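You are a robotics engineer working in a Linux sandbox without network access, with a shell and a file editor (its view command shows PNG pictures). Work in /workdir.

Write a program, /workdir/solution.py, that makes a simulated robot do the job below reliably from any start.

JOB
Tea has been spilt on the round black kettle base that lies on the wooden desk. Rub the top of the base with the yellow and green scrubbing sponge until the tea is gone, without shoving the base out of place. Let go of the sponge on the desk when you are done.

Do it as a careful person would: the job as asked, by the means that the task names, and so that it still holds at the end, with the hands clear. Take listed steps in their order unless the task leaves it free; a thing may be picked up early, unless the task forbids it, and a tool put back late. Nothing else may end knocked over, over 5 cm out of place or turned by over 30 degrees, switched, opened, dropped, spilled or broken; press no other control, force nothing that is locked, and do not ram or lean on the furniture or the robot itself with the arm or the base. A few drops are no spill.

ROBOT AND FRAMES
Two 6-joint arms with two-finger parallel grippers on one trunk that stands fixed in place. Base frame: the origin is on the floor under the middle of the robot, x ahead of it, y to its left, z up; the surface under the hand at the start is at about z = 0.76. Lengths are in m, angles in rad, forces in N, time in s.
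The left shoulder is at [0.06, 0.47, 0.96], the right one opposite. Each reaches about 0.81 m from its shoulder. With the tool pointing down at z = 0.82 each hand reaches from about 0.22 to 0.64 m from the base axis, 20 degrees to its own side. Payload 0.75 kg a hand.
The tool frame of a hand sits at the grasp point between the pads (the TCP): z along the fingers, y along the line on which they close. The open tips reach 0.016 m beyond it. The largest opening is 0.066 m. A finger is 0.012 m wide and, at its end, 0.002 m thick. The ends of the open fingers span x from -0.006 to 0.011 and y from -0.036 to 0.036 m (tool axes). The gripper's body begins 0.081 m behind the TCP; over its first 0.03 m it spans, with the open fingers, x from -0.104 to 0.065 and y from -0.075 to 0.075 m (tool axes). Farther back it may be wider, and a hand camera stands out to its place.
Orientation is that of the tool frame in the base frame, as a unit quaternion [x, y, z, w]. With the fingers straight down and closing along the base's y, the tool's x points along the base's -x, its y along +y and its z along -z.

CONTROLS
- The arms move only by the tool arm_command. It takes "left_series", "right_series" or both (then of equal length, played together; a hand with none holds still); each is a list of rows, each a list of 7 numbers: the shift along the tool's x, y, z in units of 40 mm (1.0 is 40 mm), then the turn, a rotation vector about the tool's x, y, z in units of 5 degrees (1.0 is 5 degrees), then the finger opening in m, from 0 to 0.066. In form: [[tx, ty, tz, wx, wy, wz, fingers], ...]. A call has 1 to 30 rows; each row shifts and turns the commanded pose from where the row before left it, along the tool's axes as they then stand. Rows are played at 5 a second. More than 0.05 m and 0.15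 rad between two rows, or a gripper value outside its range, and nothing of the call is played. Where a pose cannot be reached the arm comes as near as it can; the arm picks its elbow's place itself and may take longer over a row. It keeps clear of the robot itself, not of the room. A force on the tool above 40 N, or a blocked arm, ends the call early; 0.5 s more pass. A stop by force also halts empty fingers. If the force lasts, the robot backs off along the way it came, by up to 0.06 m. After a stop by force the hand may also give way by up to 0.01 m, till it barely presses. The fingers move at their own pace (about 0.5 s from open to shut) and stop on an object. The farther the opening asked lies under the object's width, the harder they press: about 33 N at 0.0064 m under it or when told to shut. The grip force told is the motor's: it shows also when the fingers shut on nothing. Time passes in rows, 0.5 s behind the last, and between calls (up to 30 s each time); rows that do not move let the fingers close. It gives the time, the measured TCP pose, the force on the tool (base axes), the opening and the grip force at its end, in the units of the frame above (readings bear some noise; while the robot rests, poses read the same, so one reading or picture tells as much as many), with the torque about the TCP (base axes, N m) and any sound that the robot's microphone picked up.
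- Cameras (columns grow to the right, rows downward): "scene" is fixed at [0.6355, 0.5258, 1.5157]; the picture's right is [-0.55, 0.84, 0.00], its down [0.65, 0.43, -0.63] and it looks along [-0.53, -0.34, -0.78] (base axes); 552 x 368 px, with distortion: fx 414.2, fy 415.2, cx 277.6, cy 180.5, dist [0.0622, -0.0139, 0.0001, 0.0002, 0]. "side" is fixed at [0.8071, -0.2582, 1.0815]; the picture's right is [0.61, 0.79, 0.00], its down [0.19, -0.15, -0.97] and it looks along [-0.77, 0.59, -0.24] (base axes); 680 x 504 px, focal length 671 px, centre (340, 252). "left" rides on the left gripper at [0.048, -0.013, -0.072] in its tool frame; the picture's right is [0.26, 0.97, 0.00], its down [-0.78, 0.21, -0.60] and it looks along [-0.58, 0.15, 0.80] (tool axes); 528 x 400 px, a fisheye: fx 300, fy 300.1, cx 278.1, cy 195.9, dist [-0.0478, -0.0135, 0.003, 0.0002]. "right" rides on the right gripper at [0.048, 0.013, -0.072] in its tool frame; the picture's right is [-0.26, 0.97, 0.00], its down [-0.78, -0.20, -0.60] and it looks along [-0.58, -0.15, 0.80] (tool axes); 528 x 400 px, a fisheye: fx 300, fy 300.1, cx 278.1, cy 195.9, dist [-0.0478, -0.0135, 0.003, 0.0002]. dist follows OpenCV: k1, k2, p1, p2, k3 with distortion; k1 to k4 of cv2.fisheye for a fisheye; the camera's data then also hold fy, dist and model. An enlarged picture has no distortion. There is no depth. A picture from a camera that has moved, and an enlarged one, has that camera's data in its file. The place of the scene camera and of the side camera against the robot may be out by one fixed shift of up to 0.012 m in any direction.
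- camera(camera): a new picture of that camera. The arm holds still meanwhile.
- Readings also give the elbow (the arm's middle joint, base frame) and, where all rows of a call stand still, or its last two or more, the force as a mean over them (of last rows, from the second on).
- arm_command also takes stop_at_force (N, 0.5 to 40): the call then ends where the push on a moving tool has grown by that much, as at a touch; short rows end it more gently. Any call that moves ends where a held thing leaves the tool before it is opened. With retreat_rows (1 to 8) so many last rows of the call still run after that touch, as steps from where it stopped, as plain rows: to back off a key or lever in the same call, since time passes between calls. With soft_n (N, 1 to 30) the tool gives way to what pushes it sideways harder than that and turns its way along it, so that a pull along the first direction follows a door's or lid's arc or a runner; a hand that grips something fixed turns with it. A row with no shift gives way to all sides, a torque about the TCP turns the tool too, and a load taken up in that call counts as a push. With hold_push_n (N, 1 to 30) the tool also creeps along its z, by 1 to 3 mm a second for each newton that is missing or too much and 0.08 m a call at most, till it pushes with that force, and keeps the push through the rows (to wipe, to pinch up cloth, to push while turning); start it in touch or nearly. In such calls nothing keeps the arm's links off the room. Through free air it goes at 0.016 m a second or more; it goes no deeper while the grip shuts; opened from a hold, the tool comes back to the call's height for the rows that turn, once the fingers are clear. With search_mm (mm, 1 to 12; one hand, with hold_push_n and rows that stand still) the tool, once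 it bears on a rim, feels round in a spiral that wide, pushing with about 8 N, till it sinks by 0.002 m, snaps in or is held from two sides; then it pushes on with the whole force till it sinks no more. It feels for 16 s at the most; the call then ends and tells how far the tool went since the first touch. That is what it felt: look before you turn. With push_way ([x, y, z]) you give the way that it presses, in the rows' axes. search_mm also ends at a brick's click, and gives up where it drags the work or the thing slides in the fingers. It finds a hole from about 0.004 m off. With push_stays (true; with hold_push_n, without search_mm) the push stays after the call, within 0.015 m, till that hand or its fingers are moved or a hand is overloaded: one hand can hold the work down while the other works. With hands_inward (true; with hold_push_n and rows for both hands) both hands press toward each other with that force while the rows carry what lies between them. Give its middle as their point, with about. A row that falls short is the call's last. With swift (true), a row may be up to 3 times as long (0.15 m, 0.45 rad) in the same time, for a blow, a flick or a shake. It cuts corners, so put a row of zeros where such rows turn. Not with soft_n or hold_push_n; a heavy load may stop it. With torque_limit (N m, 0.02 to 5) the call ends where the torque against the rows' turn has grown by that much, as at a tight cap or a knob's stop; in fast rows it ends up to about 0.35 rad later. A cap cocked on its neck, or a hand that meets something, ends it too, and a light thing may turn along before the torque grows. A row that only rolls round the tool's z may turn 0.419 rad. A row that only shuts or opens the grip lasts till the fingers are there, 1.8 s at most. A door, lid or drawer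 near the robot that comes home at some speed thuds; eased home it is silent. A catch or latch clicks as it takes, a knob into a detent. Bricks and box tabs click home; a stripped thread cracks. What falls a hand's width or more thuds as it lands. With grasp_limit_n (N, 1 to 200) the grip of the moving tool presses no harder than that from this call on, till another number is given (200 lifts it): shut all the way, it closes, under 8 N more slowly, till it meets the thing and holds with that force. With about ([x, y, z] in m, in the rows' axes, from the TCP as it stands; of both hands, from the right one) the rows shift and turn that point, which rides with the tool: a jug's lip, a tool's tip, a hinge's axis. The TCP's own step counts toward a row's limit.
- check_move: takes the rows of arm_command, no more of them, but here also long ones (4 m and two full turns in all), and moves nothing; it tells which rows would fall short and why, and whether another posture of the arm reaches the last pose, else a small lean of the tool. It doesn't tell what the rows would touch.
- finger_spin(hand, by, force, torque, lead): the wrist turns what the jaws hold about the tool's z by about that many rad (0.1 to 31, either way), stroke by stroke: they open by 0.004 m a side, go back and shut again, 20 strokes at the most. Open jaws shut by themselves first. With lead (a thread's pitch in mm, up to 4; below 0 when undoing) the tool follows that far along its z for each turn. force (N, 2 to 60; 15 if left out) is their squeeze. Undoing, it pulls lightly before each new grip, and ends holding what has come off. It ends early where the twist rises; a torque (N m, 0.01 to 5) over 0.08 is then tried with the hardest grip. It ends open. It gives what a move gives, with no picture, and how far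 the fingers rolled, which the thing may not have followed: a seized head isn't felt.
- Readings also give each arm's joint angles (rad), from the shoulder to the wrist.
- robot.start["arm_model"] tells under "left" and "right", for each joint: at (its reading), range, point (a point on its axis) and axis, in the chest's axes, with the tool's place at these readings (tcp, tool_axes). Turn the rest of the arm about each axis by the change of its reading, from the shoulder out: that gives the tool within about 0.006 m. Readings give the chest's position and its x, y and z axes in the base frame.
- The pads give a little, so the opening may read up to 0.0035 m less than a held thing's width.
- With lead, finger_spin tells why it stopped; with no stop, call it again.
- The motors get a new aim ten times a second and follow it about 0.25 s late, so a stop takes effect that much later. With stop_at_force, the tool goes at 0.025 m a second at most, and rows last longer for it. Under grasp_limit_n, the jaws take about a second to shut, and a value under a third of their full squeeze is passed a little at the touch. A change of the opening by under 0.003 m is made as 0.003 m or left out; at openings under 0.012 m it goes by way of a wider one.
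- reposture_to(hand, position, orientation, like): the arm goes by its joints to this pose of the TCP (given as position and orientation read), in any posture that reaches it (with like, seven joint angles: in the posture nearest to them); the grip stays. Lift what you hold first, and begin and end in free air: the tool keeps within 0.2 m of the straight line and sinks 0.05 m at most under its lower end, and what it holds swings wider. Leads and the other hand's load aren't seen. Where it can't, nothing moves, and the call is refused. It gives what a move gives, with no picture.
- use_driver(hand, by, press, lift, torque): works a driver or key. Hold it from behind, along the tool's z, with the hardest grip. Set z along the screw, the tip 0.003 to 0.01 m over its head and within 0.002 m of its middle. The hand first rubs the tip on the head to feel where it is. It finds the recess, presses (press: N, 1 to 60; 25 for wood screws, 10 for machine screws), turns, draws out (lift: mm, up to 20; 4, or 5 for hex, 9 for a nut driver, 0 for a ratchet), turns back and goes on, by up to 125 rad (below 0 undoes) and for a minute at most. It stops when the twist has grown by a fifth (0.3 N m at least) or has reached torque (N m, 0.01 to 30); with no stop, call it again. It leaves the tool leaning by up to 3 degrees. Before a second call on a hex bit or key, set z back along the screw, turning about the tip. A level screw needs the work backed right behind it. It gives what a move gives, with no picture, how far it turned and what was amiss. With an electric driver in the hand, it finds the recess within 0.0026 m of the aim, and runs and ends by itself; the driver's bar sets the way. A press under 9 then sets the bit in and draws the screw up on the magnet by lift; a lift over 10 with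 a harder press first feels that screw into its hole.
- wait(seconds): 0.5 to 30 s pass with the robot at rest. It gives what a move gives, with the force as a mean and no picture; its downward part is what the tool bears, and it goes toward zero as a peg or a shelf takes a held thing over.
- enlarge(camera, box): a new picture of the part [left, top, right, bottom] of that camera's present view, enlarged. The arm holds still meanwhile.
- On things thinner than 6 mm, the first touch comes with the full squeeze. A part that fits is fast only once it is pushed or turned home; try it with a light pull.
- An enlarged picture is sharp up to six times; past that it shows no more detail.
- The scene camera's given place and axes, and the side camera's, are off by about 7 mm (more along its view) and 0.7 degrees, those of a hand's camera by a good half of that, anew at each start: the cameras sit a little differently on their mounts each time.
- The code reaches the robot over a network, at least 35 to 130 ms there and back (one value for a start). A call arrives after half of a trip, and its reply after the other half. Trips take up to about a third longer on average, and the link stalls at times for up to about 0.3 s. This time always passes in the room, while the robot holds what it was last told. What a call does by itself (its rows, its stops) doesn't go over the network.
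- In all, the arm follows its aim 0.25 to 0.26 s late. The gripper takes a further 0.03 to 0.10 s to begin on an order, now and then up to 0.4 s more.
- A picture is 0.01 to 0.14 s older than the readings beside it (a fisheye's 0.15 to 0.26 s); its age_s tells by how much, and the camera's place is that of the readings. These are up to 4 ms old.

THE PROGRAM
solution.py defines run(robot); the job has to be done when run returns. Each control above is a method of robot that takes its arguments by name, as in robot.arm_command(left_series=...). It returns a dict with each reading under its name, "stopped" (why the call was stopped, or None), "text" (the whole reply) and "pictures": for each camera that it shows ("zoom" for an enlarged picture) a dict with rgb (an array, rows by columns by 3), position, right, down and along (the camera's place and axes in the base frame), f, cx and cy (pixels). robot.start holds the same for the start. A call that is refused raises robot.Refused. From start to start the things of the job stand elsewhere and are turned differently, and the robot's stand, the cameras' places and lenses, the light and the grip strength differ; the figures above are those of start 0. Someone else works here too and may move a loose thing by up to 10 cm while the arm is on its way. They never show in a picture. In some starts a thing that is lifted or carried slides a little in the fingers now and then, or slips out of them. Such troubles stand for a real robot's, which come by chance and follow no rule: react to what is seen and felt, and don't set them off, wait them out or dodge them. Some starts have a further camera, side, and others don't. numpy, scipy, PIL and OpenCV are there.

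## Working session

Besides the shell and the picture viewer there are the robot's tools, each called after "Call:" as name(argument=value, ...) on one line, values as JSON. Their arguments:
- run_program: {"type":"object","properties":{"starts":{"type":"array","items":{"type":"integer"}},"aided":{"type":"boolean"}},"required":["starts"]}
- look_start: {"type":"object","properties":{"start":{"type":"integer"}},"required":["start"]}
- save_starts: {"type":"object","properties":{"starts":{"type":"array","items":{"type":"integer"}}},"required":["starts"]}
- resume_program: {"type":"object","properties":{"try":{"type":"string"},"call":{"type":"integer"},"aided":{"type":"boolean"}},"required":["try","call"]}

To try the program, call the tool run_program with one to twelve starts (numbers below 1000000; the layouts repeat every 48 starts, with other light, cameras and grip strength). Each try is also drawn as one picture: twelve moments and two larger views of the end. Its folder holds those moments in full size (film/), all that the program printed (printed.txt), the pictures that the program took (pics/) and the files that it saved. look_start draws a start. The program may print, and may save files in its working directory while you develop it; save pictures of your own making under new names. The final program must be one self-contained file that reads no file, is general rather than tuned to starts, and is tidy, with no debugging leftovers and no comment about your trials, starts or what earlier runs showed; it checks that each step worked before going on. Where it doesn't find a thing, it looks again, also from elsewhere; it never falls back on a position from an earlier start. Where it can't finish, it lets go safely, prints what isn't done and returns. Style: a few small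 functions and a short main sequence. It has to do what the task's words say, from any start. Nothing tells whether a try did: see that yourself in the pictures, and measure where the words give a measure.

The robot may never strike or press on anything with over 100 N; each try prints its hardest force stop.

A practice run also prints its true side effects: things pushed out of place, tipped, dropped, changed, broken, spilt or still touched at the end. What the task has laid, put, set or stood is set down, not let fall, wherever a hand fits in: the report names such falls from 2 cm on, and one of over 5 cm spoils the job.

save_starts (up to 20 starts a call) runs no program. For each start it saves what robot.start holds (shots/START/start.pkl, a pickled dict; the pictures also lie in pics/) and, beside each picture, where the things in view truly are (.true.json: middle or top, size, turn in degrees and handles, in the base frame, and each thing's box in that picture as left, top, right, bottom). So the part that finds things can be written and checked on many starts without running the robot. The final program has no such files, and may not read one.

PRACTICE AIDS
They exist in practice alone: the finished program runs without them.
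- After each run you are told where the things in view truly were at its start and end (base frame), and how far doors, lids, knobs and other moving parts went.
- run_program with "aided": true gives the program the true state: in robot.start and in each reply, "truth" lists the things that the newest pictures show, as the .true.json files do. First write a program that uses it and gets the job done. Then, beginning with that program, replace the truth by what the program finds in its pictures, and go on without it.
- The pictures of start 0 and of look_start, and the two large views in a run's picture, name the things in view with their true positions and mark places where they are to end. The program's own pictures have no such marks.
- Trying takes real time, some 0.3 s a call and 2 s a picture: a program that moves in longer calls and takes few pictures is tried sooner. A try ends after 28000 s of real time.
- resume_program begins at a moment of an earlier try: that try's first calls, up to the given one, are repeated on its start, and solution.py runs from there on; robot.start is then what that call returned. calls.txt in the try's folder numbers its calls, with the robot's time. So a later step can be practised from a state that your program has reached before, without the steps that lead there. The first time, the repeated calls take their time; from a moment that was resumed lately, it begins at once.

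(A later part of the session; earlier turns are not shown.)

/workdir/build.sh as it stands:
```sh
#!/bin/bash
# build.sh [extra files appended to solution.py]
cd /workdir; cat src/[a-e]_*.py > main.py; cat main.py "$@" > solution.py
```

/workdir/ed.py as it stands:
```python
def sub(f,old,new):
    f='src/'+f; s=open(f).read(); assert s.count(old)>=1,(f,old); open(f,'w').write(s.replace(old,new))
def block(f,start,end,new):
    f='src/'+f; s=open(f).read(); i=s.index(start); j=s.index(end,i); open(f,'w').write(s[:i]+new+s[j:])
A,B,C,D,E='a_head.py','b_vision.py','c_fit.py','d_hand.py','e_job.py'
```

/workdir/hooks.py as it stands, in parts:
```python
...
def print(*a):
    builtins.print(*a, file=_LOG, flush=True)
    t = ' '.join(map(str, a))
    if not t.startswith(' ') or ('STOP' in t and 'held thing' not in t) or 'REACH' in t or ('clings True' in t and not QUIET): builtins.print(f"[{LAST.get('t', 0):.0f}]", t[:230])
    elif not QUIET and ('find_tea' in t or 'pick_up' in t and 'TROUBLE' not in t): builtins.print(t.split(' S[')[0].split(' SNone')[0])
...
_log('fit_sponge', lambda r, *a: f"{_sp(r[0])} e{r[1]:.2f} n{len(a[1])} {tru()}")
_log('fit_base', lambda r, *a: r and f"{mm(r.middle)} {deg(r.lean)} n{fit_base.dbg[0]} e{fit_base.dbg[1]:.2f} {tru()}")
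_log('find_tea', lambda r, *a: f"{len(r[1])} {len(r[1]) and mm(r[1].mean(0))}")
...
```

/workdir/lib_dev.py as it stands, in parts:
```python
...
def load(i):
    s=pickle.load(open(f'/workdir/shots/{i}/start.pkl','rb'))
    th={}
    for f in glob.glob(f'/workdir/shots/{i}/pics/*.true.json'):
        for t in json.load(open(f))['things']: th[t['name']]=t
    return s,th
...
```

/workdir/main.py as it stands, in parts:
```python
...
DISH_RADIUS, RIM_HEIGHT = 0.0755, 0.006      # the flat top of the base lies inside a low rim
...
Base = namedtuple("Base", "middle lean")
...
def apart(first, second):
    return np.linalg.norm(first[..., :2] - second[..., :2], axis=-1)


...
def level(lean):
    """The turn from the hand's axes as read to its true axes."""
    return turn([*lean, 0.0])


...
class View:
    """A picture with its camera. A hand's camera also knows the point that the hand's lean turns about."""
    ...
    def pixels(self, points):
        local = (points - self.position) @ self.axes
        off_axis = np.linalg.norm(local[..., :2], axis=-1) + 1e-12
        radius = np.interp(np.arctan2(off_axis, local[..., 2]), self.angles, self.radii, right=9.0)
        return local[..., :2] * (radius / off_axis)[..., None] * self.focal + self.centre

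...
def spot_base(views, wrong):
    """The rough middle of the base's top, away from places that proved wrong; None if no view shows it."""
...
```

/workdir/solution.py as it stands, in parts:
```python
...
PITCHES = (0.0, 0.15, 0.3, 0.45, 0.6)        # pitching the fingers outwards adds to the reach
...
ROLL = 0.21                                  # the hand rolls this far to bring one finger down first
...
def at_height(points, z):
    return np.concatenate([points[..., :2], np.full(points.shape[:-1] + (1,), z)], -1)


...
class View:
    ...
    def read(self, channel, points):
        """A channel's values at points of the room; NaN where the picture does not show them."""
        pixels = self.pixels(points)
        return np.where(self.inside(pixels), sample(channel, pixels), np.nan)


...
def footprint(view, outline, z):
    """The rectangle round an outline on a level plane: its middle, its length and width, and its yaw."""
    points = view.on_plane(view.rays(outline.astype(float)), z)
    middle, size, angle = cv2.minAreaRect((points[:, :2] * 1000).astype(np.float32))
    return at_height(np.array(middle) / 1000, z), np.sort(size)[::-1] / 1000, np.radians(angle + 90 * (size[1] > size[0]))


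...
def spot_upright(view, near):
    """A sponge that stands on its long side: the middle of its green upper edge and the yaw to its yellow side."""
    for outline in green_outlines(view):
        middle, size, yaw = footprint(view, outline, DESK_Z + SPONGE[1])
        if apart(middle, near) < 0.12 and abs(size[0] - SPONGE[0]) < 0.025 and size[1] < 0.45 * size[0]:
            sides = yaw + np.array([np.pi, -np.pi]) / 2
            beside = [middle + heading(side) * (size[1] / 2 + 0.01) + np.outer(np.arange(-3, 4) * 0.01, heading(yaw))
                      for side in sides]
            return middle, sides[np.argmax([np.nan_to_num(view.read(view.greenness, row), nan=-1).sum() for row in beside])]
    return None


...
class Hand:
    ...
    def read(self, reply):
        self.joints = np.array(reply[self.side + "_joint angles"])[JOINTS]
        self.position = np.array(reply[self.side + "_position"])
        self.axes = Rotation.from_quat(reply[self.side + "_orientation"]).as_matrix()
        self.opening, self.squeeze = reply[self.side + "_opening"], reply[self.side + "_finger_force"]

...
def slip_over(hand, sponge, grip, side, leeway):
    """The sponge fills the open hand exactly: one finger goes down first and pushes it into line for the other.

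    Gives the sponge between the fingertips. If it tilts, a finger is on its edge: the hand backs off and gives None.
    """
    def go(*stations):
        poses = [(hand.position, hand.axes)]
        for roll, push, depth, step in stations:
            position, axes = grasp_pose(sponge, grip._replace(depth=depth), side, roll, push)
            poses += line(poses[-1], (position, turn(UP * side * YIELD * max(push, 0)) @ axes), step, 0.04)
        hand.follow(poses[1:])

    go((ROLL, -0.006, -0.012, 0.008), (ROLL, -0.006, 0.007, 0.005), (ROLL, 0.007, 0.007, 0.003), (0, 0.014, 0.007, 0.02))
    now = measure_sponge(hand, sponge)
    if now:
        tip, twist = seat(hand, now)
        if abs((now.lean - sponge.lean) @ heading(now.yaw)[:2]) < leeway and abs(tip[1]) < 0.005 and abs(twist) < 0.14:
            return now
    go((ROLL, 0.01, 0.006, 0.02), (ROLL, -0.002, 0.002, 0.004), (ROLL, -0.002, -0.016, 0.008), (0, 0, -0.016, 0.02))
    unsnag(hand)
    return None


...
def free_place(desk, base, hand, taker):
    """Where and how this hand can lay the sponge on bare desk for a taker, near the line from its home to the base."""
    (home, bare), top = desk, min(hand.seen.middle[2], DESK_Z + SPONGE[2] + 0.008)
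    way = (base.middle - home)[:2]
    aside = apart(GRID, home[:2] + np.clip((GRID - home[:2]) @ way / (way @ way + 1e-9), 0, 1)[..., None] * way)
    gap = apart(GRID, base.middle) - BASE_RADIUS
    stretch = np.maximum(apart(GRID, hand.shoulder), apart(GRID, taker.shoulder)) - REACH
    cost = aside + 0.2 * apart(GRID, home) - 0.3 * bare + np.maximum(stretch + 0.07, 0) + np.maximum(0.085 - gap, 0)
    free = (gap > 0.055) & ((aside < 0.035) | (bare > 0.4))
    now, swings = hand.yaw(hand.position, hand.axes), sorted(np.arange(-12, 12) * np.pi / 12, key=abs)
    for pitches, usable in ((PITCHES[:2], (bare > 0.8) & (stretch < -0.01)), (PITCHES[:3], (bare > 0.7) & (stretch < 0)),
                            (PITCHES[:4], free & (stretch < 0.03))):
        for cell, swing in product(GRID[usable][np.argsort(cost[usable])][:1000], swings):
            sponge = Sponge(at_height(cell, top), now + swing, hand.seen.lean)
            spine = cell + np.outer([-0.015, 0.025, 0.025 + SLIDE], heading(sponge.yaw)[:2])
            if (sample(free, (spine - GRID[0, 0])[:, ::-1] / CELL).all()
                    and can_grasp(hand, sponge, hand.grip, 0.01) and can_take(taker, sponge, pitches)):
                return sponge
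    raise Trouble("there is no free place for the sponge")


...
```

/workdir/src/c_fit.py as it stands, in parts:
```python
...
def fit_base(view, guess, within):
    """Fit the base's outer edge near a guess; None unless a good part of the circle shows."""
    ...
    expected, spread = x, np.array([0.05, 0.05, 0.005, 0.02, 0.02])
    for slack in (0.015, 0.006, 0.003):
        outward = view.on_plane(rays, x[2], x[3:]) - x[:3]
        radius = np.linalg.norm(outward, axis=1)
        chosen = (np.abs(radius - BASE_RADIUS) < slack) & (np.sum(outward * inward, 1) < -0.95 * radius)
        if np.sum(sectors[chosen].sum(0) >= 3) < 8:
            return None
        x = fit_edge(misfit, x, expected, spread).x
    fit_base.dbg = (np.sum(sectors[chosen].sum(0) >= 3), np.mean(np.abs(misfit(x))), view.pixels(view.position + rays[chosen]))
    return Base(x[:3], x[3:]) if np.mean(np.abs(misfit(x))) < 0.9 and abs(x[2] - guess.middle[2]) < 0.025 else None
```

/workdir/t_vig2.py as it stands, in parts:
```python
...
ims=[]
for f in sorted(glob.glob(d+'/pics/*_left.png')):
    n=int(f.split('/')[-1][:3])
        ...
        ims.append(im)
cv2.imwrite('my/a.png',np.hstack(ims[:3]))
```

```bash
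cd /workdir && sed -n 90,125p runs/039_start12030/log.txt | cut -c1-130 | grep -v seat; cat x5.py | head -30; grep -n " 31[0-9]\.[0-9] s\| 32[0-9]\.[0-9] s" runs/039_start12030/calls.txt | head -14
```

```text
 t318 clings False S[481, 33, 793, 825] B([540, 170], -90.0)
 t318 pick_up TROUBLE the fingers did not get round the sponge S[481, 33, 793, 825] B([540, 170], -90.0)
Beginning again: the fingers did not get round the sponge.
 t329 fit_base [541, 165, 785] [-2.4, -0.1] n30 e0.33 S[481, 33, 793, 825] B([540, 170], -90.0)
 t331 fit_base [545, 166, 786] [-2.7, -1.4] n29 e0.44 S[481, 33, 793, 825] B([540, 170], -90.0)
 t335 fit_base [542, 166, 783] [-2.1, 0.4] n29 e0.31 S[481, 33, 793, 825] B([540, 170], -90.0)
 t335 find_tea 2553 [-42, 4, -6]
 t348 fit_sponge [513, 9, 847] 75 [-23.0, -44.3] e6.87 n208 S[481, 33, 793, 825] B([540, 170], -90.0)
 t362 fit_sponge [529, 13, 790] 66 [-2.7, 0.9] e0.33 n115 S[530, 16, 776, 792] B([540, 170], -90.0)
 t362 pick_up TROUBLE the sponge lies out of the left hand's reach S[530, 16, 776, 792] B([540, 170], -90.0)
Beginning again: the sponge lies out of the left hand's reach.
 t372 fit_base [542, 165, 785] [-2.4, -0.2] n31 e0.39 S[530, 16, 776, 792] B([540, 170], -90.0)
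 t374 fit_base [546, 167, 786] [-2.3, -1.5] n28 e0.41 S[530, 16, 776, 792] B([540, 170], -90.0)
 t378 fit_base [541, 167, 783] [-2.0, 0.4] n32 e0.26 S[530, 16, 776, 792] B([540, 170], -90.0)
 t378 find_tea 2553 [-42, 4, -6]
 t388 fit_sponge [529, 23, 795] 68 [1.0, 0.6] e0.43 n103 S[530, 16, 776, 792] B([540, 170], -90.0)
 t388 pick_up TROUBLE the sponge lies out of the right hand's reach S[530, 16, 776, 792] B([540, 170], -90.0)
Beginning again: the sponge lies out of the right hand's reach.
 t399 fit_base [541, 166, 784] [-2.2, -0.1] n31 e0.34 S[530, 16, 776, 792] B([540, 170], -90.0)
 t402 fit_base [545, 167, 786] [-2.3, -1.5] n30 e0.42 S[530, 16, 776, 792] B([540, 170], -90.0)
 t405 fit_base [542, 167, 783] [-2.0, 0.4] n31 e0.26 S[530, 16, 776, 792] B([540, 170], -90.0)
 t405 find_tea 2565 [-42, 3, -6]
 t416 fit_sponge [529, 24, 795] 68 [1.1, 0.4] e0.43 n101 S[530, 16, 776, 792] B([540, 170], -90.0)
 t416 pick_up TROUBLE the sponge lies out of the right hand's reach S[530, 16, 776, 792] B([540, 170], -90.0)
Beginning again: the sponge lies out of the right hand's reach.
 t426 fit_base [542, 167, 785] [-2.1, -0.2] n31 e0.31 S[530, 16, 776, 792] B([540, 170], -90.0)
 t429 fit_base [545, 167, 786] [-2.2, -1.4] n30 e0.43 S[530, 16, 776, 792] B([540, 170], -90.0)
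 t433 fit_base [542, 167, 783] [-2.0, 0.3] n30 e0.25 S[530, 16, 776, 792] B([540, 170], -90.0)
 t433 find_tea 2562 [-42, 3, -6]
 t444 fit_sponge [529, 22, 795] 68 [0.8, 0.4] e0.45 n105 S[530, 16, 776, 792] B([540, 170], -90.0)
 t444 pick_up TROUBLE the sponge lies out of the right hand's reach S[530, 16, 776, 792] B([540, 170], -90.0)
Beginning again: the sponge lies out of the right hand's reach.
 t454 fit_base [542, 166, 784] [-2.1, -0.2] n31 e0.32 S[530, 16, 776, 792] B([540, 170], -90.0)
 t457 fit_base [546, 167, 786] [-2.4, -1.6] n29 e0.40 S[530, 16, 776, 792] B([540, 170], -90.0)
 t461 fit_base [542, 167, 784] [-1.9, 0.2] n30 e0.25 S[530, 16, 776, 792] B([540, 170], -90.0)
 t461 find_tea 2563 [-42, 4, -6]

QUIET = True
def low_hand(robot):
    robot.start.setdefault('pictures', {})
    for side in ('left', 'right', 'scene'):
        robot.start['pictures'].update(robot.camera(camera=side)['pictures'])
    return min([Hand(robot, 'left'), Hand(robot, 'right')], key=lambda h: h.position[2])
def snap(robot, hand, tag):
    hand.look(); t = LAST['sponge']; print(tag, mm(hand.position), hand.opening, hand.squeeze, mm(t['centre']), mm(t['top_z']))
    for cam in ('scene', 'side'):
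        try: zoom(robot, cam, hand.position + hand.axes @ TIP, 0.055)
        except robot.Refused: pass
def run(robot):
    robot = _wrap_robot(robot); hand = low_hand(robot)
    snap(robot, hand, 'stuck'); position = hand.position
    hand.set_fingers(0.025); hand.fingers = 0.025
    hand.holds = lambda: True
    hand.move(position - UP * 0.022, step=0.005); snap(robot, hand, 'down')
    hand.set_fingers(OPEN); snap(robot, hand, 'open')
    hand.move(position, step=0.005); snap(robot, hand, 'up')
257:257 310.3 s wait
258:258 310.3 s camera
259:259 311.7 s arm_command
260:260 316.6 s arm_command
261:261 317.7 s wait
262:262 317.7 s camera
263:263 319.1 s arm_command
264:264 322.4 s arm_command
265:265 322.5 s camera
266:266 322.5 s camera
267:267 323.6 s wait
268:268 323.6 s camera
269:269 324.7 s wait
270:270 324.8 s camera
```

```bash
cd /workdir && python3 - <<'EOF'
from ed import *
s=open('src/c_fit.py').read()
s=''.join(l for l in s.splitlines(True) if 'fit_base.dbg' not in l); open('src/c_fit.py','w').write(s)
h=open('hooks.py').read().replace(" n{fit_base.dbg[0]} e{fit_base.dbg[1]:.2f}",""); open('hooks.py','w').write(h)
sub(B,'''    return at_height(np.array(middle) / 1000, z), np.sort(size)[::-1] / 1000, np.radians(angle + 90 * (size[1] > size[0]))
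''','''    yaw = np.radians(angle + 90 * (size[1] > size[0]))
    return at_height(np.array(middle) / 1000, z), np.sort(size)[::-1] / 1000, yaw
''')
sub(B,'''            return middle, sides[np.argmax([np.nan_to_num(view.read(view.greenness, row), nan=-1).sum() for row in beside])]
''','''            colour = [np.nan_to_num(view.read(view.greenness, row), nan=-1).sum() for row in beside]
            return middle, sides[np.argmax(colour)]
''')
sub(E,'''    go((ROLL, -0.006, -0.012, 0.008), (ROLL, -0.006, 0.007, 0.005), (ROLL, 0.007, 0.007, 0.003), (0, 0.014, 0.007, 0.02))
''','''    go((ROLL, -0.006, -0.012, 0.008), (ROLL, -0.006, 0.007, 0.005),
       (ROLL, 0.007, 0.007, 0.003), (0, 0.014, 0.007, 0.02))
''')
sub(E,'''    for pitches, usable in ((PITCHES[:2], (bare > 0.8) & (stretch < -0.01)), (PITCHES[:3], (bare > 0.7) & (stretch < 0)),
                            (PITCHES[:4], free & (stretch < 0.03))):
''','''    for pitches, usable in ((PITCHES[:2], (bare > 0.8) & (stretch < -0.01)),
                            (PITCHES[:3], (bare > 0.7) & (stretch < 0.0)),
                            (PITCHES[:4], free & (stretch < 0.03))):
''')
EOF
./build.sh; awk 'length>120 {print FILENAME": "FNR": "length}' src/*.py; wc -l solution.py; python3 - <<'EOF'
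import ast,re
s=open('/workdir/solution.py').read(); t=ast.parse(s)
names=[n.name for n in ast.walk(t) if isinstance(n,(ast.FunctionDef,ast.ClassDef))]+[x.id for n in t.body if isinstance(n,ast.Assign) for tt in n.targets for x in ast.walk(tt) if isinstance(x,ast.Name)]
print([n for n in names if len(re.findall(r'\b'+n+r'\b',s))<2])
import builtins
used={n.id for n in ast.walk(t) if isinstance(n,ast.Name) and isinstance(n.ctx,ast.Load)}
stored={n.id for n in ast.walk(t) if isinstance(n,ast.Name) and isinstance(n.ctx,ast.Store)}|set(names)|{a.arg for a in ast.walk(t) if isinstance(a,ast.arg)}|{(a.asname or a.name) for n in ast.walk(t) if isinstance(n,(ast.Import,ast.ImportFrom)) for a in n.names}|{n.name for n in ast.walk(t) if isinstance(n,ast.ExceptHandler)}
print(used-stored-set(dir(builtins)))
EOF
grep -n "open(\|truth\|dbg" solution.py
```

```text
953 solution.py
['run']
set()
```

Call:
run_program(starts=[20046,20038,20059,20039,20043,20027,20063,20022,20044,20042,20062,20041])

```text
start 20046: the program ran to its end; ended at 176 s after 123 calls; force stops 0; side effects: none; picture: runs/043_start20046/film.png
truly, at the start (base frame, m): sponge middle [0.395, -0.134, 0.776]; kettle base middle [0.54, 0.17, 0.771], turned -90.0 degrees; gooseneck holder middle [0.593, 0.439, 0.801], turned -90.0 degrees; iron cord middle [0.704, 0.178, 0.795]; solder reel middle [0.662, -0.16, 0.796], turned -90.0 degrees; driver board middle [0.655, -0.26, 0.764], turned -82.0 degrees; soldering iron middle [0.691, 0.513, 0.869], turned -6.0 degrees; soldering station power switch middle [0.71, -0.104, 0.819], turned to -12.0 degrees (shut -12.0, open 12.0); parts bag middle [0.735, 0.34, 0.77], turned -75.0 degrees; lithium cell middle [0.648, -0.381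, 0.769], turned -85.0 degrees; usb stick middle [0.634, 0.499, 0.764], turned 110.0 degrees; soldering station heat dial middle [0.706, -0.066, 0.788], turned to 0.0 degrees (shut 0.0, open 180.0); needle-nose pliers middle [0.556, 0.548, 0.765], turned -140.0 degrees; flux brush middle [0.615, -0.46, 0.769], turned -90.0 degrees; small measuring cup middle [0.725, 0.465, 0.785], turned -90.0 degrees; plywood tag middle [0.745, -0.27, 0.762], turned -96.0 degrees
truly, at the end (base frame, m): sponge middle [0.428, 0.037, 0.776]; gooseneck holder middle [0.593, 0.439, 0.801], turned -90.0 degrees; needle-nose pliers middle [0.556, 0.548, 0.765], turned -140.0 degrees; flux brush middle [0.615, -0.46, 0.769], turned -90.0 degrees
truly, parts that move: soldering station power switch turns from -12 (shut) to 12 (open) degrees: -12 at the start, -12 to -12 on the way, -12 at the end; soldering station heat dial turns from 0 (shut) to 180 (open) degrees: 0 at the start, 0 to 0 on the way, 0 at the end; cordless drill trigger slides from 0 (shut) to 8 (open) mm: -0 at the start, -0 to -0 on the way, -0 at the end; test cradle clamp turns from 0 (shut) to 105 (open) degrees: 105 at the start, 105 to 105 on the way, 105 at the end; drill chuck turns from 0 (shut) to 360 (open) degrees: -0 at the start, -0 to -0 on the way, -0 at the end
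The tea is gone and the sponge lies on the desk.

start 20038: the program ran to its end; ended at 181 s after 129 calls; force stops 0; side effects: none; picture: runs/043_start20038/film.png
truly, at the start (base frame, m): sponge middle [0.387, -0.119, 0.776]; kettle base middle [0.54, 0.17, 0.771], turned -90.0 degrees; solder reel middle [0.662, -0.16, 0.796], turned -90.0 degrees
truly, at the end (base frame, m): sponge middle [0.43, 0.035, 0.776]; gooseneck holder middle [0.593, 0.439, 0.801], turned -90.0 degrees; needle-nose pliers middle [0.556, 0.548, 0.765], turned -140.0 degrees; flux brush middle [0.615, -0.46, 0.769], turned -90.0 degrees; soldering iron middle [0.691, 0.513, 0.869], turned -6.0 degrees
truly, parts that move: soldering station heat dial turns from 0 (shut) to 180 (open) degrees: 0 at the start, 0 to 0 on the way, 0 at the end; soldering station power switch turns from -12 (shut) to 12 (open) degrees: -12 at the start, -12 to -12 on the way, -12 at the end; cordless drill trigger slides from 0 (shut) to 8 (open) mm: -0 at the start, -0 to -0 on the way, -0 at the end; drill chuck turns from 0 (shut) to 360 (open) degrees: -0 at the start, -0 to -0 on the way, -0 at the end
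The tea is gone and the sponge lies on the desk.

start 20059: the program ran to its end; ended at 226 s after 160 calls; force stops 0; side effects: none; picture: runs/043_start20059/film.png
truly, at the start (base frame, m): sponge middle [0.402, -0.128, 0.776]; kettle base middle [0.54, 0.17, 0.771], turned -90.0 degrees; solder reel middle [0.662, -0.16, 0.796], turned -90.0 degrees; soldering station power switch middle [0.71, -0.104, 0.819], turned to -12.0 degrees (shut -12.0, open 12.0); driver board middle [0.655, -0.26, 0.764], turned -82.0 degrees; soldering station heat dial middle [0.706, -0.066, 0.788], turned to 0.0 degrees (shut 0.0, open 180.0)
truly, at the end (base frame, m): sponge middle [0.432, 0.039, 0.776]; gooseneck holder middle [0.593, 0.439, 0.801], turned -90.0 degrees; needle-nose pliers middle [0.556, 0.548, 0.765], turned -140.0 degrees; flux brush middle [0.615, -0.46, 0.769], turned -90.0 degrees
truly, parts that move: soldering station power switch turns from -12 (shut) to 12 (open) degrees: -12 at the start, -12 to -12 on the way, -12 at the end; soldering station heat dial turns from 0 (shut) to 180 (open) degrees: 0 at the start, 0 to 0 on the way, 0 at the end; cordless drill trigger slides from 0 (shut) to 8 (open) mm: -0 at the start, -0 to -0 on the way, -0 at the end; drill chuck turns from 0 (shut) to 360 (open) degrees: -0 at the start, -0 to -0 on the way, -0 at the end
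The tea is gone and the sponge lies on the desk.

start 20039: the program ran to its end; ended at 220 s after 166 calls; force stops 0; side effects: none; picture: runs/043_start20039/film.png
truly, at the start (base frame, m): sponge middle [0.285, -0.189, 0.776]; kettle base middle [0.39, 0.07, 0.771], turned -90.0 degrees; solder reel middle [0.512, -0.26, 0.796], turned -90.0 degrees; iron cord middle [0.554, 0.077, 0.795]; soldering station power switch middle [0.56, -0.204, 0.819], turned to -12.0 degrees (shut -12.0, open 12.0); driver board middle [0.505, -0.36, 0.764], turned -82.0 degrees; soldering station heat dial middle [0.556, -0.166, 0.788], turned to 0.0 degrees (shut 0.0, open 180.0); lithium cell middle [0.498, -0.481, 0.769], turned -85.0 degrees; plywood tag middle [0.595, -0.37, 0.762], turned -96.0 degrees; soldering station middle [0.623, -0.16, 0.805], turned -90.0 degrees; parts bag middle [0.585, 0.24, 0.77], turned -75.0 degrees; gooseneck holder middle [0.443, 0.339, 0.801], turned -90.0 degrees; lithium cell middle [0.56, -0.491, 0.769], turned -85.0 degrees; soldering iron middle [0.541, 0.413, 0.869], turned -6.0 degrees; test cradle clamp middle [0.55, -0.593, 0.847], turned to 105.0 degrees (shut 0.0, open 105.0); usb stick middle [0.484, 0.399, 0.764], turned 110.0 degrees
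truly, at the end (base frame, m): sponge middle [0.276, 0.177, 0.776]; soldering iron middle [0.541, 0.413, 0.869], turned -6.0 degrees; needle-nose pliers middle [0.406, 0.448, 0.765], turned -140.0 degrees; gooseneck holder middle [0.443, 0.339, 0.801], turned -90.0 degrees; usb stick middle [0.484, 0.399, 0.764], turned 110.0 degrees; flux brush middle [0.465, -0.56, 0.769], turned -90.0 degrees; lithium cell middle [0.498, -0.481, 0.769], turned -85.0 degrees; driver board middle [0.505, -0.36, 0.764], turned -82.0 degrees; test cradle clamp middle [0.55, -0.593, 0.847], turned to 105.0 degrees (shut 0.0, open 105.0); iron stand middle [0.553, 0.468, 0.826], turned -90.0 degrees; solder reel middle [0.512, -0.26, 0.796], turned -90.0 degrees; small measuring cup middle [0.575, 0.365, 0.785], turned -90.0 degrees; grey tool tub middle [0.662, 0.525, 0.988], turned -90.0 degrees; lithium cell middle [0.56, -0.491, 0.769], turned -85.0 degrees; small top drawer middle [0.654, 0.525, 0.903], slid to 0.0 (shut 0.0, open 0.085); soldering station power switch middle [0.56, -0.204, 0.819], turned to -12.0 degrees (shut -12.0, open 12.0)
truly, parts that move: soldering station power switch turns from -12 (shut) to 12 (open) degrees: -12 at the start, -12 to -12 on the way, -12 at the end; soldering station heat dial turns from 0 (shut) to 180 (open) degrees: 0 at the start, 0 to 0 on the way, 0 at the end; test cradle clamp turns from 0 (shut) to 105 (open) degrees: 105 at the start, 105 to 105 on the way, 105 at the end; cordless drill trigger slides from 0 (shut) to 8 (open) mm: -0 at the start, -0 to -0 on the way, -0 at the end; small top drawer slides from 0 (shut) to 85 (open) mm: 0 at the start, 0 to 0 on the way, 0 at the end; drill chuck turns from 0 (shut) to 360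 (open) degrees: -0 at the start, -0 to -0 on the way, -0 at the end; small middle drawer slides from 0 (shut) to 85 (open) mm: 0 at the start, 0 to 0 on the way, 0 at the end
The tea is gone and the sponge lies on the desk.

start 20043: the program ran to its end; ended at 169 s after 123 calls; force stops 0; side effects: none; picture: runs/043_start20043/film.png
truly, at the start (base frame, m): sponge middle [0.453, -0.053, 0.776]; kettle base middle [0.44, 0.12, 0.771], turned -90.0 degrees; soldering station power switch middle [0.61, -0.154, 0.819], turned to -12.0 degrees (shut -12.0, open 12.0); solder reel middle [0.562, -0.21, 0.796], turned -90.0 degrees; soldering station heat dial middle [0.606, -0.116, 0.788], turned to 0.0 degrees (shut 0.0, open 180.0); iron cord middle [0.604, 0.127, 0.795]; driver board middle [0.555, -0.31, 0.764], turned -82.0 degrees; gooseneck holder middle [0.493, 0.389, 0.801], turned -90.0 degrees; soldering station middle [0.673, -0.11, 0.805], turned -90.0 degrees; soldering iron middle [0.591, 0.463, 0.869], turned -6.0 degrees; parts bag middle [0.635, 0.29, 0.77], turned -75.0 degrees
truly, at the end (base frame, m): sponge middle [0.345, -0.018, 0.776]; gooseneck holder middle [0.493, 0.389, 0.801], turned -90.0 degrees; needle-nose pliers middle [0.456, 0.498, 0.765], turned -140.0 degrees; soldering iron middle [0.591, 0.463, 0.869], turned -6.0 degrees; flux brush middle [0.515, -0.51, 0.769], turned -90.0 degrees; usb stick middle [0.534, 0.449, 0.764], turned 110.0 degrees; lithium cell middle [0.548, -0.431, 0.769], turned -85.0 degrees; screwdriver middle [0.667, 0.506, 1.055], turned -90.0 degrees; test cradle clamp middle [0.6, -0.543, 0.847], turned to 105.0 degrees (shut 0.0, open 105.0); paint marker middle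 [0.666, 0.546, 1.021], turned -90.0 degrees; needle-nose pliers middle [0.658, 0.585, 1.026], turned -88.0 degrees; driver board middle [0.555, -0.31, 0.764], turned -82.0 degrees; iron stand middle [0.603, 0.518, 0.826], turned -90.0 degrees; lithium cell middle [0.61, -0.441, 0.769], turned -85.0 degrees; small measuring cup middle [0.625, 0.415, 0.785], turned -90.0 degrees; needle-nose pliers middle [0.668, 0.635, 1.025], turned -90.0 degrees
truly, parts that move: soldering station power switch turns from -12 (shut) to 12 (open) degrees: -12 at the start, -12 to -12 on the way, -12 at the end; soldering station heat dial turns from 0 (shut) to 180 (open) degrees: 0 at the start, 0 to 0 on the way, 0 at the end; test cradle clamp turns from 0 (shut) to 105 (open) degrees: 105 at the start, 105 to 105 on the way, 105 at the end; cordless drill trigger slides from 0 (shut) to 8 (open) mm: -0 at the start, -0 to -0 on the way, -0 at the end
The tea is gone and the sponge lies on the desk.

start 20027: the program ran to its end; ended at 169 s after 130 calls; force stops 0; side effects: none; picture: runs/043_start20027/film.png
truly, at the start (base frame, m): sponge middle [0.373, -0.135, 0.776]; kettle base middle [0.39, 0.07, 0.771], turned -90.0 degrees; soldering station power switch middle [0.56, -0.204, 0.819], turned to -12.0 degrees (shut -12.0, open 12.0); solder reel middle [0.512, -0.26, 0.796], turned -90.0 degrees; soldering station heat dial middle [0.556, -0.166, 0.788], turned to 0.0 degrees (shut 0.0, open 180.0); iron cord middle [0.554, 0.077, 0.795]; soldering station middle [0.623, -0.16, 0.805], turned -90.0 degrees; driver board middle [0.505, -0.36, 0.764], turned -82.0 degrees; gooseneck holder middle [0.443, 0.339, 0.801], turned -90.0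 degrees; parts bag middle [0.585, 0.24, 0.77], turned -75.0 degrees; soldering iron middle [0.541, 0.413, 0.869], turned -6.0 degrees; plywood tag middle [0.595, -0.37, 0.762], turned -96.0 degrees; lithium cell middle [0.498, -0.481, 0.769], turned -85.0 degrees; usb stick middle [0.484, 0.399, 0.764], turned 110.0 degrees; cordless drill trigger middle [0.69, 0.307, 0.935], slid to -0.0 (shut 0.0, open 0.008); small measuring cup middle [0.575, 0.365, 0.785], turned -90.0 degrees
truly, at the end (base frame, m): sponge middle [0.25, -0.031, 0.776]; soldering iron middle [0.541, 0.413, 0.869], turned -6.0 degrees; needle-nose pliers middle [0.406, 0.448, 0.765], turned -140.0 degrees; gooseneck holder middle [0.443, 0.339, 0.801], turned -90.0 degrees; usb stick middle [0.484, 0.399, 0.764], turned 110.0 degrees; flux brush middle [0.465, -0.56, 0.769], turned -90.0 degrees; lithium cell middle [0.498, -0.481, 0.769], turned -85.0 degrees; driver board middle [0.505, -0.36, 0.764], turned -82.0 degrees; test cradle clamp middle [0.55, -0.593, 0.847], turned to 105.0 degrees (shut 0.0, open 105.0); iron stand middle [0.553, 0.468, 0.826], turned -90.0 degrees; solder reel middle [0.512, -0.26, 0.796], turned -90.0 degrees; grey tool tub middle [0.662, 0.525, 0.988], turned -90.0 degrees; small measuring cup middle [0.575, 0.365, 0.785], turned -90.0 degrees; lithium cell middle [0.56, -0.491, 0.769], turned -85.0 degrees; small top drawer middle [0.654, 0.525, 0.903], slid to 0.0 (shut 0.0, open 0.085); soldering station power switch middle [0.56, -0.204, 0.819], turned to -12.0 degrees (shut -12.0, open 12.0)
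truly, parts that move: soldering station power switch turns from -12 (shut) to 12 (open) degrees: -12 at the start, -12 to -12 on the way, -12 at the end; soldering station heat dial turns from 0 (shut) to 180 (open) degrees: 0 at the start, 0 to 0 on the way, 0 at the end; cordless drill trigger slides from 0 (shut) to 8 (open) mm: -0 at the start, -0 to -0 on the way, -0 at the end; test cradle clamp turns from 0 (shut) to 105 (open) degrees: 105 at the start, 105 to 105 on the way, 105 at the end; small middle drawer slides from 0 (shut) to 85 (open) mm: 0 at the start, 0 to 0 on the way, 0 at the end; small top drawer slides from 0 (shut) to 85 (open) mm: 0 at the start, 0 to 0 on the way, 0 at the end; drill chuck turns from 0 (shut) to 360 (open) degrees: -0 at the start, -0 to -0 on the way, -0 at the end
The tea is gone and the sponge lies on the desk.

start 20063: the program ran to its end; ended at 176 s after 124 calls; force stops 0; side effects: none; picture: runs/043_start20063/film.png
truly, at the start (base frame, m): sponge middle [0.416, -0.126, 0.776]; kettle base middle [0.49, 0.22, 0.771], turned -90.0 degrees; iron cord middle [0.654, 0.227, 0.795]; driver board middle [0.605, -0.21, 0.764], turned -82.0 degrees; solder reel middle [0.612, -0.11, 0.796], turned -90.0 degrees; soldering station power switch middle [0.66, -0.054, 0.819], turned to -12.0 degrees (shut -12.0, open 12.0); gooseneck holder middle [0.543, 0.489, 0.801], turned -90.0 degrees; lithium cell middle [0.598, -0.331, 0.769], turned -85.0 degrees; parts bag middle [0.685, 0.39, 0.77], turned -75.0 degrees; soldering iron middle [0.641, 0.563, 0.869], turned -6.0 degrees; soldering station heat dial middle [0.656, -0.016, 0.788], turned to 0.0 degrees (shut 0.0, open 180.0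); flux brush middle [0.565, -0.41, 0.769], turned -90.0 degrees; plywood tag middle [0.695, -0.22, 0.762], turned -96.0 degrees; lithium cell middle [0.66, -0.341, 0.769], turned -85.0 degrees; cordless drill trigger middle [0.79, 0.457, 0.935], slid to -0.0 (shut 0.0, open 0.008); cordless drill middle [0.79, 0.434, 0.885], turned 180.0 degrees
truly, at the end (base frame, m): sponge middle [0.446, 0.049, 0.776]; gooseneck holder middle [0.543, 0.489, 0.801], turned -90.0 degrees; flux brush middle [0.565, -0.41, 0.769], turned -90.0 degrees; needle-nose pliers middle [0.506, 0.598, 0.765], turned -140.0 degrees; kettle base middle [0.49, 0.22, 0.771], turned -90.0 degrees; test cradle clamp middle [0.65, -0.443, 0.847], turned to 105.0 degrees (shut 0.0, open 105.0); lithium cell middle [0.598, -0.331, 0.769], turned -85.0 degrees
truly, parts that move: soldering station power switch turns from -12 (shut) to 12 (open) degrees: -12 at the start, -12 to -12 on the way, -12 at the end; soldering station heat dial turns from 0 (shut) to 180 (open) degrees: 0 at the start, 0 to 0 on the way, 0 at the end; cordless drill trigger slides from 0 (shut) to 8 (open) mm: -0 at the start, -0 to -0 on the way, -0 at the end; test cradle clamp turns from 0 (shut) to 105 (open) degrees: 105 at the start, 105 to 105 on the way, 105 at the end; drill chuck turns from 0 (shut) to 360 (open) degrees: -0 at the start, -0 to -0 on the way, -0 at the end
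The tea is gone and the sponge lies on the desk.

start 20022: the program ran to its end; ended at 178 s after 125 calls; force stops 0; side effects: none; picture: runs/043_start20022/film.png
truly, at the start (base frame, m): sponge middle [0.383, -0.066, 0.776]; kettle base middle [0.39, 0.17, 0.771], turned -90.0 degrees; iron cord middle [0.554, 0.178, 0.795]; soldering station power switch middle [0.56, -0.104, 0.819], turned to -12.0 degrees (shut -12.0, open 12.0); solder reel middle [0.512, -0.16, 0.796], turned -90.0 degrees; soldering iron middle [0.541, 0.513, 0.869], turned -6.0 degrees; parts bag middle [0.585, 0.34, 0.77], turned -75.0 degrees; gooseneck holder middle [0.443, 0.439, 0.801], turned -90.0 degrees; soldering station heat dial middle [0.556, -0.066, 0.788], turned to 0.0 degrees (shut 0.0, open 180.0); cordless drill trigger middle [0.69, 0.407, 0.935], slid to -0.0 (shut 0.0, open 0.008); driver board middle [0.505, -0.26, 0.764], turned -82.0 degrees; cordless drill middle [0.69, 0.384, 0.885], turned 180.0 degrees; usb stick middle [0.484, 0.499, 0.764], turned 110.0 degrees; soldering station middle [0.623, -0.06, 0.805], turned -90.0 degrees; drill chuck middle [0.69, 0.478, 0.982], turned to -0.0 degrees (shut 0.0, open 360.0); needle-nose pliers middle [0.406, 0.548, 0.765], turned -140.0 degrees
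truly, at the end (base frame, m): sponge middle [0.391, 0.008, 0.776]; gooseneck holder middle [0.443, 0.439, 0.801], turned -90.0 degrees; flux brush middle [0.465, -0.46, 0.769], turned -90.0 degrees; needle-nose pliers middle [0.406, 0.548, 0.765], turned -140.0 degrees; test cradle clamp middle [0.55, -0.493, 0.847], turned to 105.0 degrees (shut 0.0, open 105.0); lithium cell middle [0.498, -0.381, 0.769], turned -85.0 degrees; usb stick middle [0.484, 0.499, 0.764], turned 110.0 degrees; kettle base middle [0.39, 0.17, 0.771], turned -90.0 degrees; lithium cell middle [0.561, -0.391, 0.769], turned -85.0 degrees; driver board middle [0.505, -0.26, 0.764], turned -82.0 degrees; test cradle middle [0.555, -0.56, 0.776], turned -90.0 degrees; iron stand middle [0.553, 0.568, 0.826], turned -90.0 degrees; black banana plug middle [0.593, -0.54, 0.793], turned -90.0 degrees; parts bag middle [0.585, 0.34, 0.77], turned -75.0 degrees; red banana plug middle [0.593, -0.58, 0.793], turned -90.0 degrees; black test lead middle [0.612, -0.499, 0.775]
truly, parts that move: soldering station power switch turns from -12 (shut) to 12 (open) degrees: -12 at the start, -12 to -12 on the way, -12 at the end; soldering station heat dial turns from 0 (shut) to 180 (open) degrees: 0 at the start, 0 to 0 on the way, 0 at the end; cordless drill trigger slides from 0 (shut) to 8 (open) mm: -0 at the start, -0 to -0 on the way, -0 at the end; drill chuck turns from 0 (shut) to 360 (open) degrees: -0 at the start, -0 to -0 on the way, -0 at the end; test cradle clamp turns from 0 (shut) to 105 (open) degrees: 105 at the start, 105 to 105 on the way, 105 at the end; small monitor power switch turns from -12 (shut) to 12 (open) degrees: -12 at the start, -12 to -12 on the way, -12 at the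 end
The tea is gone and the sponge lies on the desk.

start 20044: the program ran to its end; ended at 188 s after 144 calls; force stops 0; side effects: none; picture: runs/043_start20044/film.png
truly, at the start (base frame, m): sponge middle [0.235, -0.065, 0.776]; kettle base middle [0.39, 0.12, 0.771], turned -90.0 degrees; iron cord middle [0.554, 0.127, 0.795]; soldering station power switch middle [0.56, -0.154, 0.819], turned to -12.0 degrees (shut -12.0, open 12.0); parts bag middle [0.585, 0.29, 0.77], turned -75.0 degrees; gooseneck holder middle [0.443, 0.389, 0.801], turned -90.0 degrees; solder reel middle [0.512, -0.21, 0.796], turned -90.0 degrees; soldering iron middle [0.541, 0.463, 0.869], turned -6.0 degrees; soldering station heat dial middle [0.556, -0.116, 0.788], turned to 0.0 degrees (shut 0.0, open 180.0); cordless drill trigger middle [0.69, 0.357, 0.935], slid to -0.0 (shut 0.0, open 0.008); cordless drill middle [0.69, 0.334, 0.885], turned 180.0 degrees; soldering station middle [0.623, -0.11, 0.805], turned -90.0 degrees; usb stick middle [0.484, 0.449, 0.764], turned 110.0 degrees; small measuring cup middle [0.575, 0.415, 0.785], turned -90.0 degrees; driver board middle [0.505, -0.31, 0.764], turned -82.0 degrees; needle-nose pliers middle [0.406, 0.498, 0.765], turned -140.0 degrees
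truly, at the end (base frame, m): sponge middle [0.304, -0.013, 0.776]; gooseneck holder middle [0.443, 0.389, 0.801], turned -90.0 degrees; soldering iron middle [0.541, 0.463, 0.869], turned -6.0 degrees; needle-nose pliers middle [0.406, 0.498, 0.765], turned -140.0 degrees; flux brush middle [0.465, -0.51, 0.769], turned -90.0 degrees; screwdriver middle [0.617, 0.506, 1.055], turned -90.0 degrees; usb stick middle [0.484, 0.449, 0.764], turned 110.0 degrees; test cradle clamp middle [0.55, -0.543, 0.847], turned to 105.0 degrees (shut 0.0, open 105.0); lithium cell middle [0.498, -0.431, 0.769], turned -85.0 degrees; driver board middle [0.505, -0.31, 0.764], turned -82.0 degrees; lithium cell middle [0.56, -0.441, 0.769], turned -85.0 degrees; iron stand middle [0.553, 0.518, 0.826], turned -90.0 degrees; small measuring cup middle [0.575, 0.415, 0.785], turned -90.0 degrees; grey tool tub middle [0.662, 0.575, 0.988], turned -90.0 degrees; solder reel middle [0.512, -0.21, 0.796], turned -90.0 degrees; kettle base middle [0.39, 0.12, 0.771], turned -90.0 degrees
truly, parts that move: soldering station power switch turns from -12 (shut) to 12 (open) degrees: -12 at the start, -12 to -12 on the way, -12 at the end; soldering station heat dial turns from 0 (shut) to 180 (open) degrees: 0 at the start, 0 to 0 on the way, 0 at the end; cordless drill trigger slides from 0 (shut) to 8 (open) mm: -0 at the start, -0 to -0 on the way, -0 at the end; test cradle clamp turns from 0 (shut) to 105 (open) degrees: 105 at the start, 105 to 105 on the way, 105 at the end; drill chuck turns from 0 (shut) to 360 (open) degrees: -0 at the start, -0 to -0 on the way, -0 at the end
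The tea is gone and the sponge lies on the desk.

start 20042: the program ran to its end; ended at 156 s after 122 calls; force stops 0; side effects: none; picture: runs/043_start20042/film.png
truly, at the start (base frame, m): sponge middle [0.333, -0.085, 0.776]; kettle base middle [0.39, 0.07, 0.771], turned -90.0 degrees; soldering station power switch middle [0.56, -0.204, 0.819], turned to -12.0 degrees (shut -12.0, open 12.0); solder reel middle [0.512, -0.26, 0.796], turned -90.0 degrees; soldering station heat dial middle [0.556, -0.166, 0.788], turned to 0.0 degrees (shut 0.0, open 180.0); iron cord middle [0.554, 0.077, 0.795]; driver board middle [0.505, -0.36, 0.764], turned -82.0 degrees; soldering station middle [0.623, -0.16, 0.805], turned -90.0 degrees; gooseneck holder middle [0.443, 0.339, 0.801], turned -90.0 degrees; soldering iron middle [0.541, 0.413, 0.869], turned -6.0 degrees; parts bag middle [0.585, 0.24, 0.77], turned -75.0 degrees; plywood tag middle [0.595, -0.37, 0.762], turned -96.0 degrees
truly, at the end (base frame, m): sponge middle [0.255, -0.021, 0.776]; needle-nose pliers middle [0.406, 0.448, 0.765], turned -140.0 degrees; soldering iron middle [0.541, 0.413, 0.869], turned -6.0 degrees; gooseneck holder middle [0.443, 0.339, 0.801], turned -90.0 degrees; screwdriver middle [0.617, 0.456, 1.055], turned -90.0 degrees; needle-nose pliers middle [0.608, 0.535, 1.026], turned -88.0 degrees; paint marker middle [0.616, 0.496, 1.021], turned -90.0 degrees; usb stick middle [0.484, 0.399, 0.764], turned 110.0 degrees; flux brush middle [0.465, -0.56, 0.769], turned -90.0 degrees; lithium cell middle [0.498, -0.481, 0.769], turned -85.0 degrees; driver board middle [0.505, -0.36, 0.764], turned -82.0 degrees; needle-nose pliers middle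 [0.618, 0.585, 1.025], turned -90.0 degrees; test cradle clamp middle [0.55, -0.593, 0.847], turned to 105.0 degrees (shut 0.0, open 105.0); iron stand middle [0.553, 0.468, 0.826], turned -90.0 degrees; screwdriver middle [0.662, 0.493, 1.034], turned -90.0 degrees; screwdriver middle [0.658, 0.529, 1.043], turned -90.0 degrees
truly, parts that move: soldering station power switch turns from -12 (shut) to 12 (open) degrees: -12 at the start, -12 to -12 on the way, -12 at the end; soldering station heat dial turns from 0 (shut) to 180 (open) degrees: 0 at the start, 0 to 0 on the way, 0 at the end; test cradle clamp turns from 0 (shut) to 105 (open) degrees: 105 at the start, 105 to 105 on the way, 105 at the end; cordless drill trigger slides from 0 (shut) to 8 (open) mm: -0 at the start, -0 to -0 on the way, -0 at the end
The tea is gone and the sponge lies on the desk.

start 20062: the program ran to its end; ended at 130 s after 95 calls; force stops 0; side effects: none; picture: runs/043_start20062/film.png
truly, at the start (base frame, m): sponge middle [0.43, 0.795, 0.776]
truly, at the end (base frame, m): sponge middle [0.288, 0.823, 0.776]
truly, parts that move: soldering station heat dial turns from 0 (shut) to 180 (open) degrees: 0 at the start, 0 to 0 on the way, 0 at the end; soldering station power switch turns from -12 (shut) to 12 (open) degrees: -12 at the start, -12 to -12 on the way, -12 at the end; cordless drill trigger slides from 0 (shut) to 8 (open) mm: -0 at the start, -0 to -0 on the way, -0 at the end; test cradle clamp turns from 0 (shut) to 105 (open) degrees: 105 at the start, 105 to 105 on the way, 105 at the end; cell charger test button slides from 0 (shut) to 3 (open) mm: -0 at the start, -0 to -0 on the way, -0 at the end; charger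 front sprung contact slides from 0 (shut) to 7 (open) mm: -0 at the start, -0 to -0 on the way, -0 at the end; drill chuck turns from 0 (shut) to 360 (open) degrees: -0 at the start, -0 to -0 on the way, -0 at the end; small monitor power switch turns from -12 (shut) to 12 (open) degrees: -12 at the start, -12 to -12 on the way, -12 at the end
The tea is gone and the sponge lies on the desk.

start 20041: the program ran to its end; ended at 163 s after 128 calls; force stops 0; side effects: none; picture: runs/043_start20041/film.png
truly, at the start (base frame, m): sponge middle [0.372, -0.175, 0.776]; kettle base middle [0.39, 0.07, 0.771], turned -90.0 degrees; iron cord middle [0.554, 0.077, 0.795]; gooseneck holder middle [0.443, 0.339, 0.801], turned -90.0 degrees; soldering station power switch middle [0.56, -0.204, 0.819], turned to -12.0 degrees (shut -12.0, open 12.0); parts bag middle [0.585, 0.24, 0.77], turned -75.0 degrees; solder reel middle [0.512, -0.26, 0.796], turned -90.0 degrees; soldering station heat dial middle [0.556, -0.166, 0.788], turned to 0.0 degrees (shut 0.0, open 180.0); soldering iron middle [0.541, 0.413, 0.869], turned -6.0 degrees; usb stick middle [0.484, 0.399, 0.764], turned 110.0 degrees; soldering station middle [0.623, -0.16, 0.805], turned -90.0 degrees; driver board middle [0.505, -0.36, 0.764], turned -82.0 degrees; small measuring cup middle [0.575, 0.365, 0.785], turned -90.0 degrees; cordless drill trigger middle [0.69, 0.307, 0.935], slid to -0.0 (shut 0.0, open 0.008); cordless drill middle [0.69, 0.284, 0.885], turned 180.0 degrees; needle-nose pliers middle [0.406, 0.448, 0.765], turned -140.0 degrees
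truly, at the end (base frame, m): sponge middle [0.258, -0.041, 0.776]; soldering iron middle [0.541, 0.413, 0.869], turned -6.0 degrees; needle-nose pliers middle [0.406, 0.448, 0.765], turned -140.0 degrees; gooseneck holder middle [0.443, 0.339, 0.801], turned -90.0 degrees; screwdriver middle [0.617, 0.456, 1.055], turned -90.0 degrees; needle-nose pliers middle [0.608, 0.535, 1.026], turned -88.0 degrees; paint marker middle [0.616, 0.496, 1.021], turned -90.0 degrees; usb stick middle [0.484, 0.399, 0.764], turned 110.0 degrees; flux brush middle [0.465, -0.56, 0.769], turned -90.0 degrees; lithium cell middle [0.498, -0.481, 0.769], turned -85.0 degrees; driver board middle [0.505, -0.36, 0.764], turned -82.0 degrees; needle-nose pliers middle [0.618, 0.585, 1.025], turned -90.0 degrees; test cradle clamp middle [0.55, -0.593, 0.847], turned to 105.0 degrees (shut 0.0, open 105.0); screwdriver middle [0.664, 0.463, 1.036], turned -90.0 degrees; iron stand middle [0.553, 0.468, 0.826], turned -90.0 degrees; screwdriver middle [0.662, 0.493, 1.034], turned -90.0 degrees
truly, parts that move: soldering station power switch turns from -12 (shut) to 12 (open) degrees: -12 at the start, -12 to -12 on the way, -12 at the end; soldering station heat dial turns from 0 (shut) to 180 (open) degrees: 0 at the start, 0 to 0 on the way, 0 at the end; cordless drill trigger slides from 0 (shut) to 8 (open) mm: -0 at the start, -0 to -0 on the way, -0 at the end; test cradle clamp turns from 0 (shut) to 105 (open) degrees: 105 at the start, 105 to 105 on the way, 105 at the end
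The tea is gone and the sponge lies on the desk.
```

```bash
cd /workdir && cp solution.py my/final_v1.py && ls runs/043_start20046 runs/043_start20046/film && cat > check.py <<'EOF'
from main import *
import json,glob,os,sys
def pic(f):
    j=json.load(open(f[:-4]+'.json')); j['rgb']=cv2.imread(f)[...,::-1].copy(); return j
def top(view,base,raw,n=190):
    s=np.linspace(0.105,-0.105,n); P=at_height(np.stack(np.meshgrid(s,s,indexing='ij'),-1),-RIM_HEIGHT)+base.middle
    u=view.pixels(view.pivot+(P-view.pivot)@level(base.lean)).astype(np.float32)
    im=cv2.remap(raw,u[...,0],u[...,1],cv2.INTER_LINEAR)
    return (255*(im/255.)**0.7).astype(np.uint8)
tiles=[]
for d in sorted(glob.glob(f'runs/{sys.argv[1]}_start*'),key=os.path.getmtime):
    sc=sorted(glob.glob(d+'/pics/*_scene.png')); first=[View(pic(f)) for f in glob.glob(d+'/pics/000_*.png')]
    mid=spot_base([View(pic(f)) for f in sc[:3]]+first+[View(pic(f)) for f in sorted(glob.glob(d+'/pics/*_left.png'))[:8]],[])
    near=[]
    for f in sorted(glob.glob(d+'/pics/*_left.png'))[1:]:
        v=View(pic(f))
        if 0.99<v.position[2]<1.05 and np.linalg.norm(v.pixels(mid)-v.centre)<120:
            b=fit_base(v,Base(mid,np.zeros(2)),0.13)
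            if b: near.append((f,v,b))
    pick=[near[1],near[-3],near[-2]]
    row=[top(v,b,cv2.imread(f)) for f,v,b in pick]
    same=min(near[-4:],key=lambda n:np.linalg.norm(n[1].position-near[1][1].position))
    print(d[5:],'base shift mm',round(1000*apart(same[2].middle,near[1][2].middle),1),[p[0][-12:-9] for p in pick])
    t=np.hstack(row); cv2.putText(t,d[14:],(3,14),0,0.5,(255,255,0),1); tiles.append(t)
while len(tiles)%3: tiles.append(tiles[0]*0)
cv2.imwrite('my/a.png',np.vstack([np.hstack([np.pad(t,((0,4),(0,10),(0,0))) for t in tiles[i:i+3]]) for i in range(0,len(tiles),3)]))
EOF
python3 check.py 043
```

```text
runs/043_start20046:
calls.txt
film
film.png
pics
printed.txt
solution.py

runs/043_start20046/film:
00_0s.png
01_13s.png
02_19s.png
03_38s.png
04_57s.png
05_72s.png
06_89s.png
07_101s.png
08_122s.png
09_148s.png
10_157s.png
11_176s.png
043_start20062 base shift mm 2.8 ['015', '103', '107']
043_start20042 base shift mm 2.0 ['014', '132', '135']
043_start20041 base shift mm 0.6 ['014', '138', '141']
043_start20027 base shift mm 2.9 ['014', '141', '144']
043_start20022 base shift mm 1.6 ['014', '137', '140']
043_start20063 base shift mm 2.1 ['014', '136', '139']
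043_start20044 base shift mm 2.8 ['014', '157', '161']
043_start20043 base shift mm 1.7 ['014', '137', '140']
043_start20046 base shift mm 0.9 ['014', '136', '139']
043_start20038 base shift mm 3.0 ['014', '142', '145']
043_start20059 base shift mm 1.0 ['015', '175', '179']
043_start20039 base shift mm 0.7 ['011', '182', '186']
```

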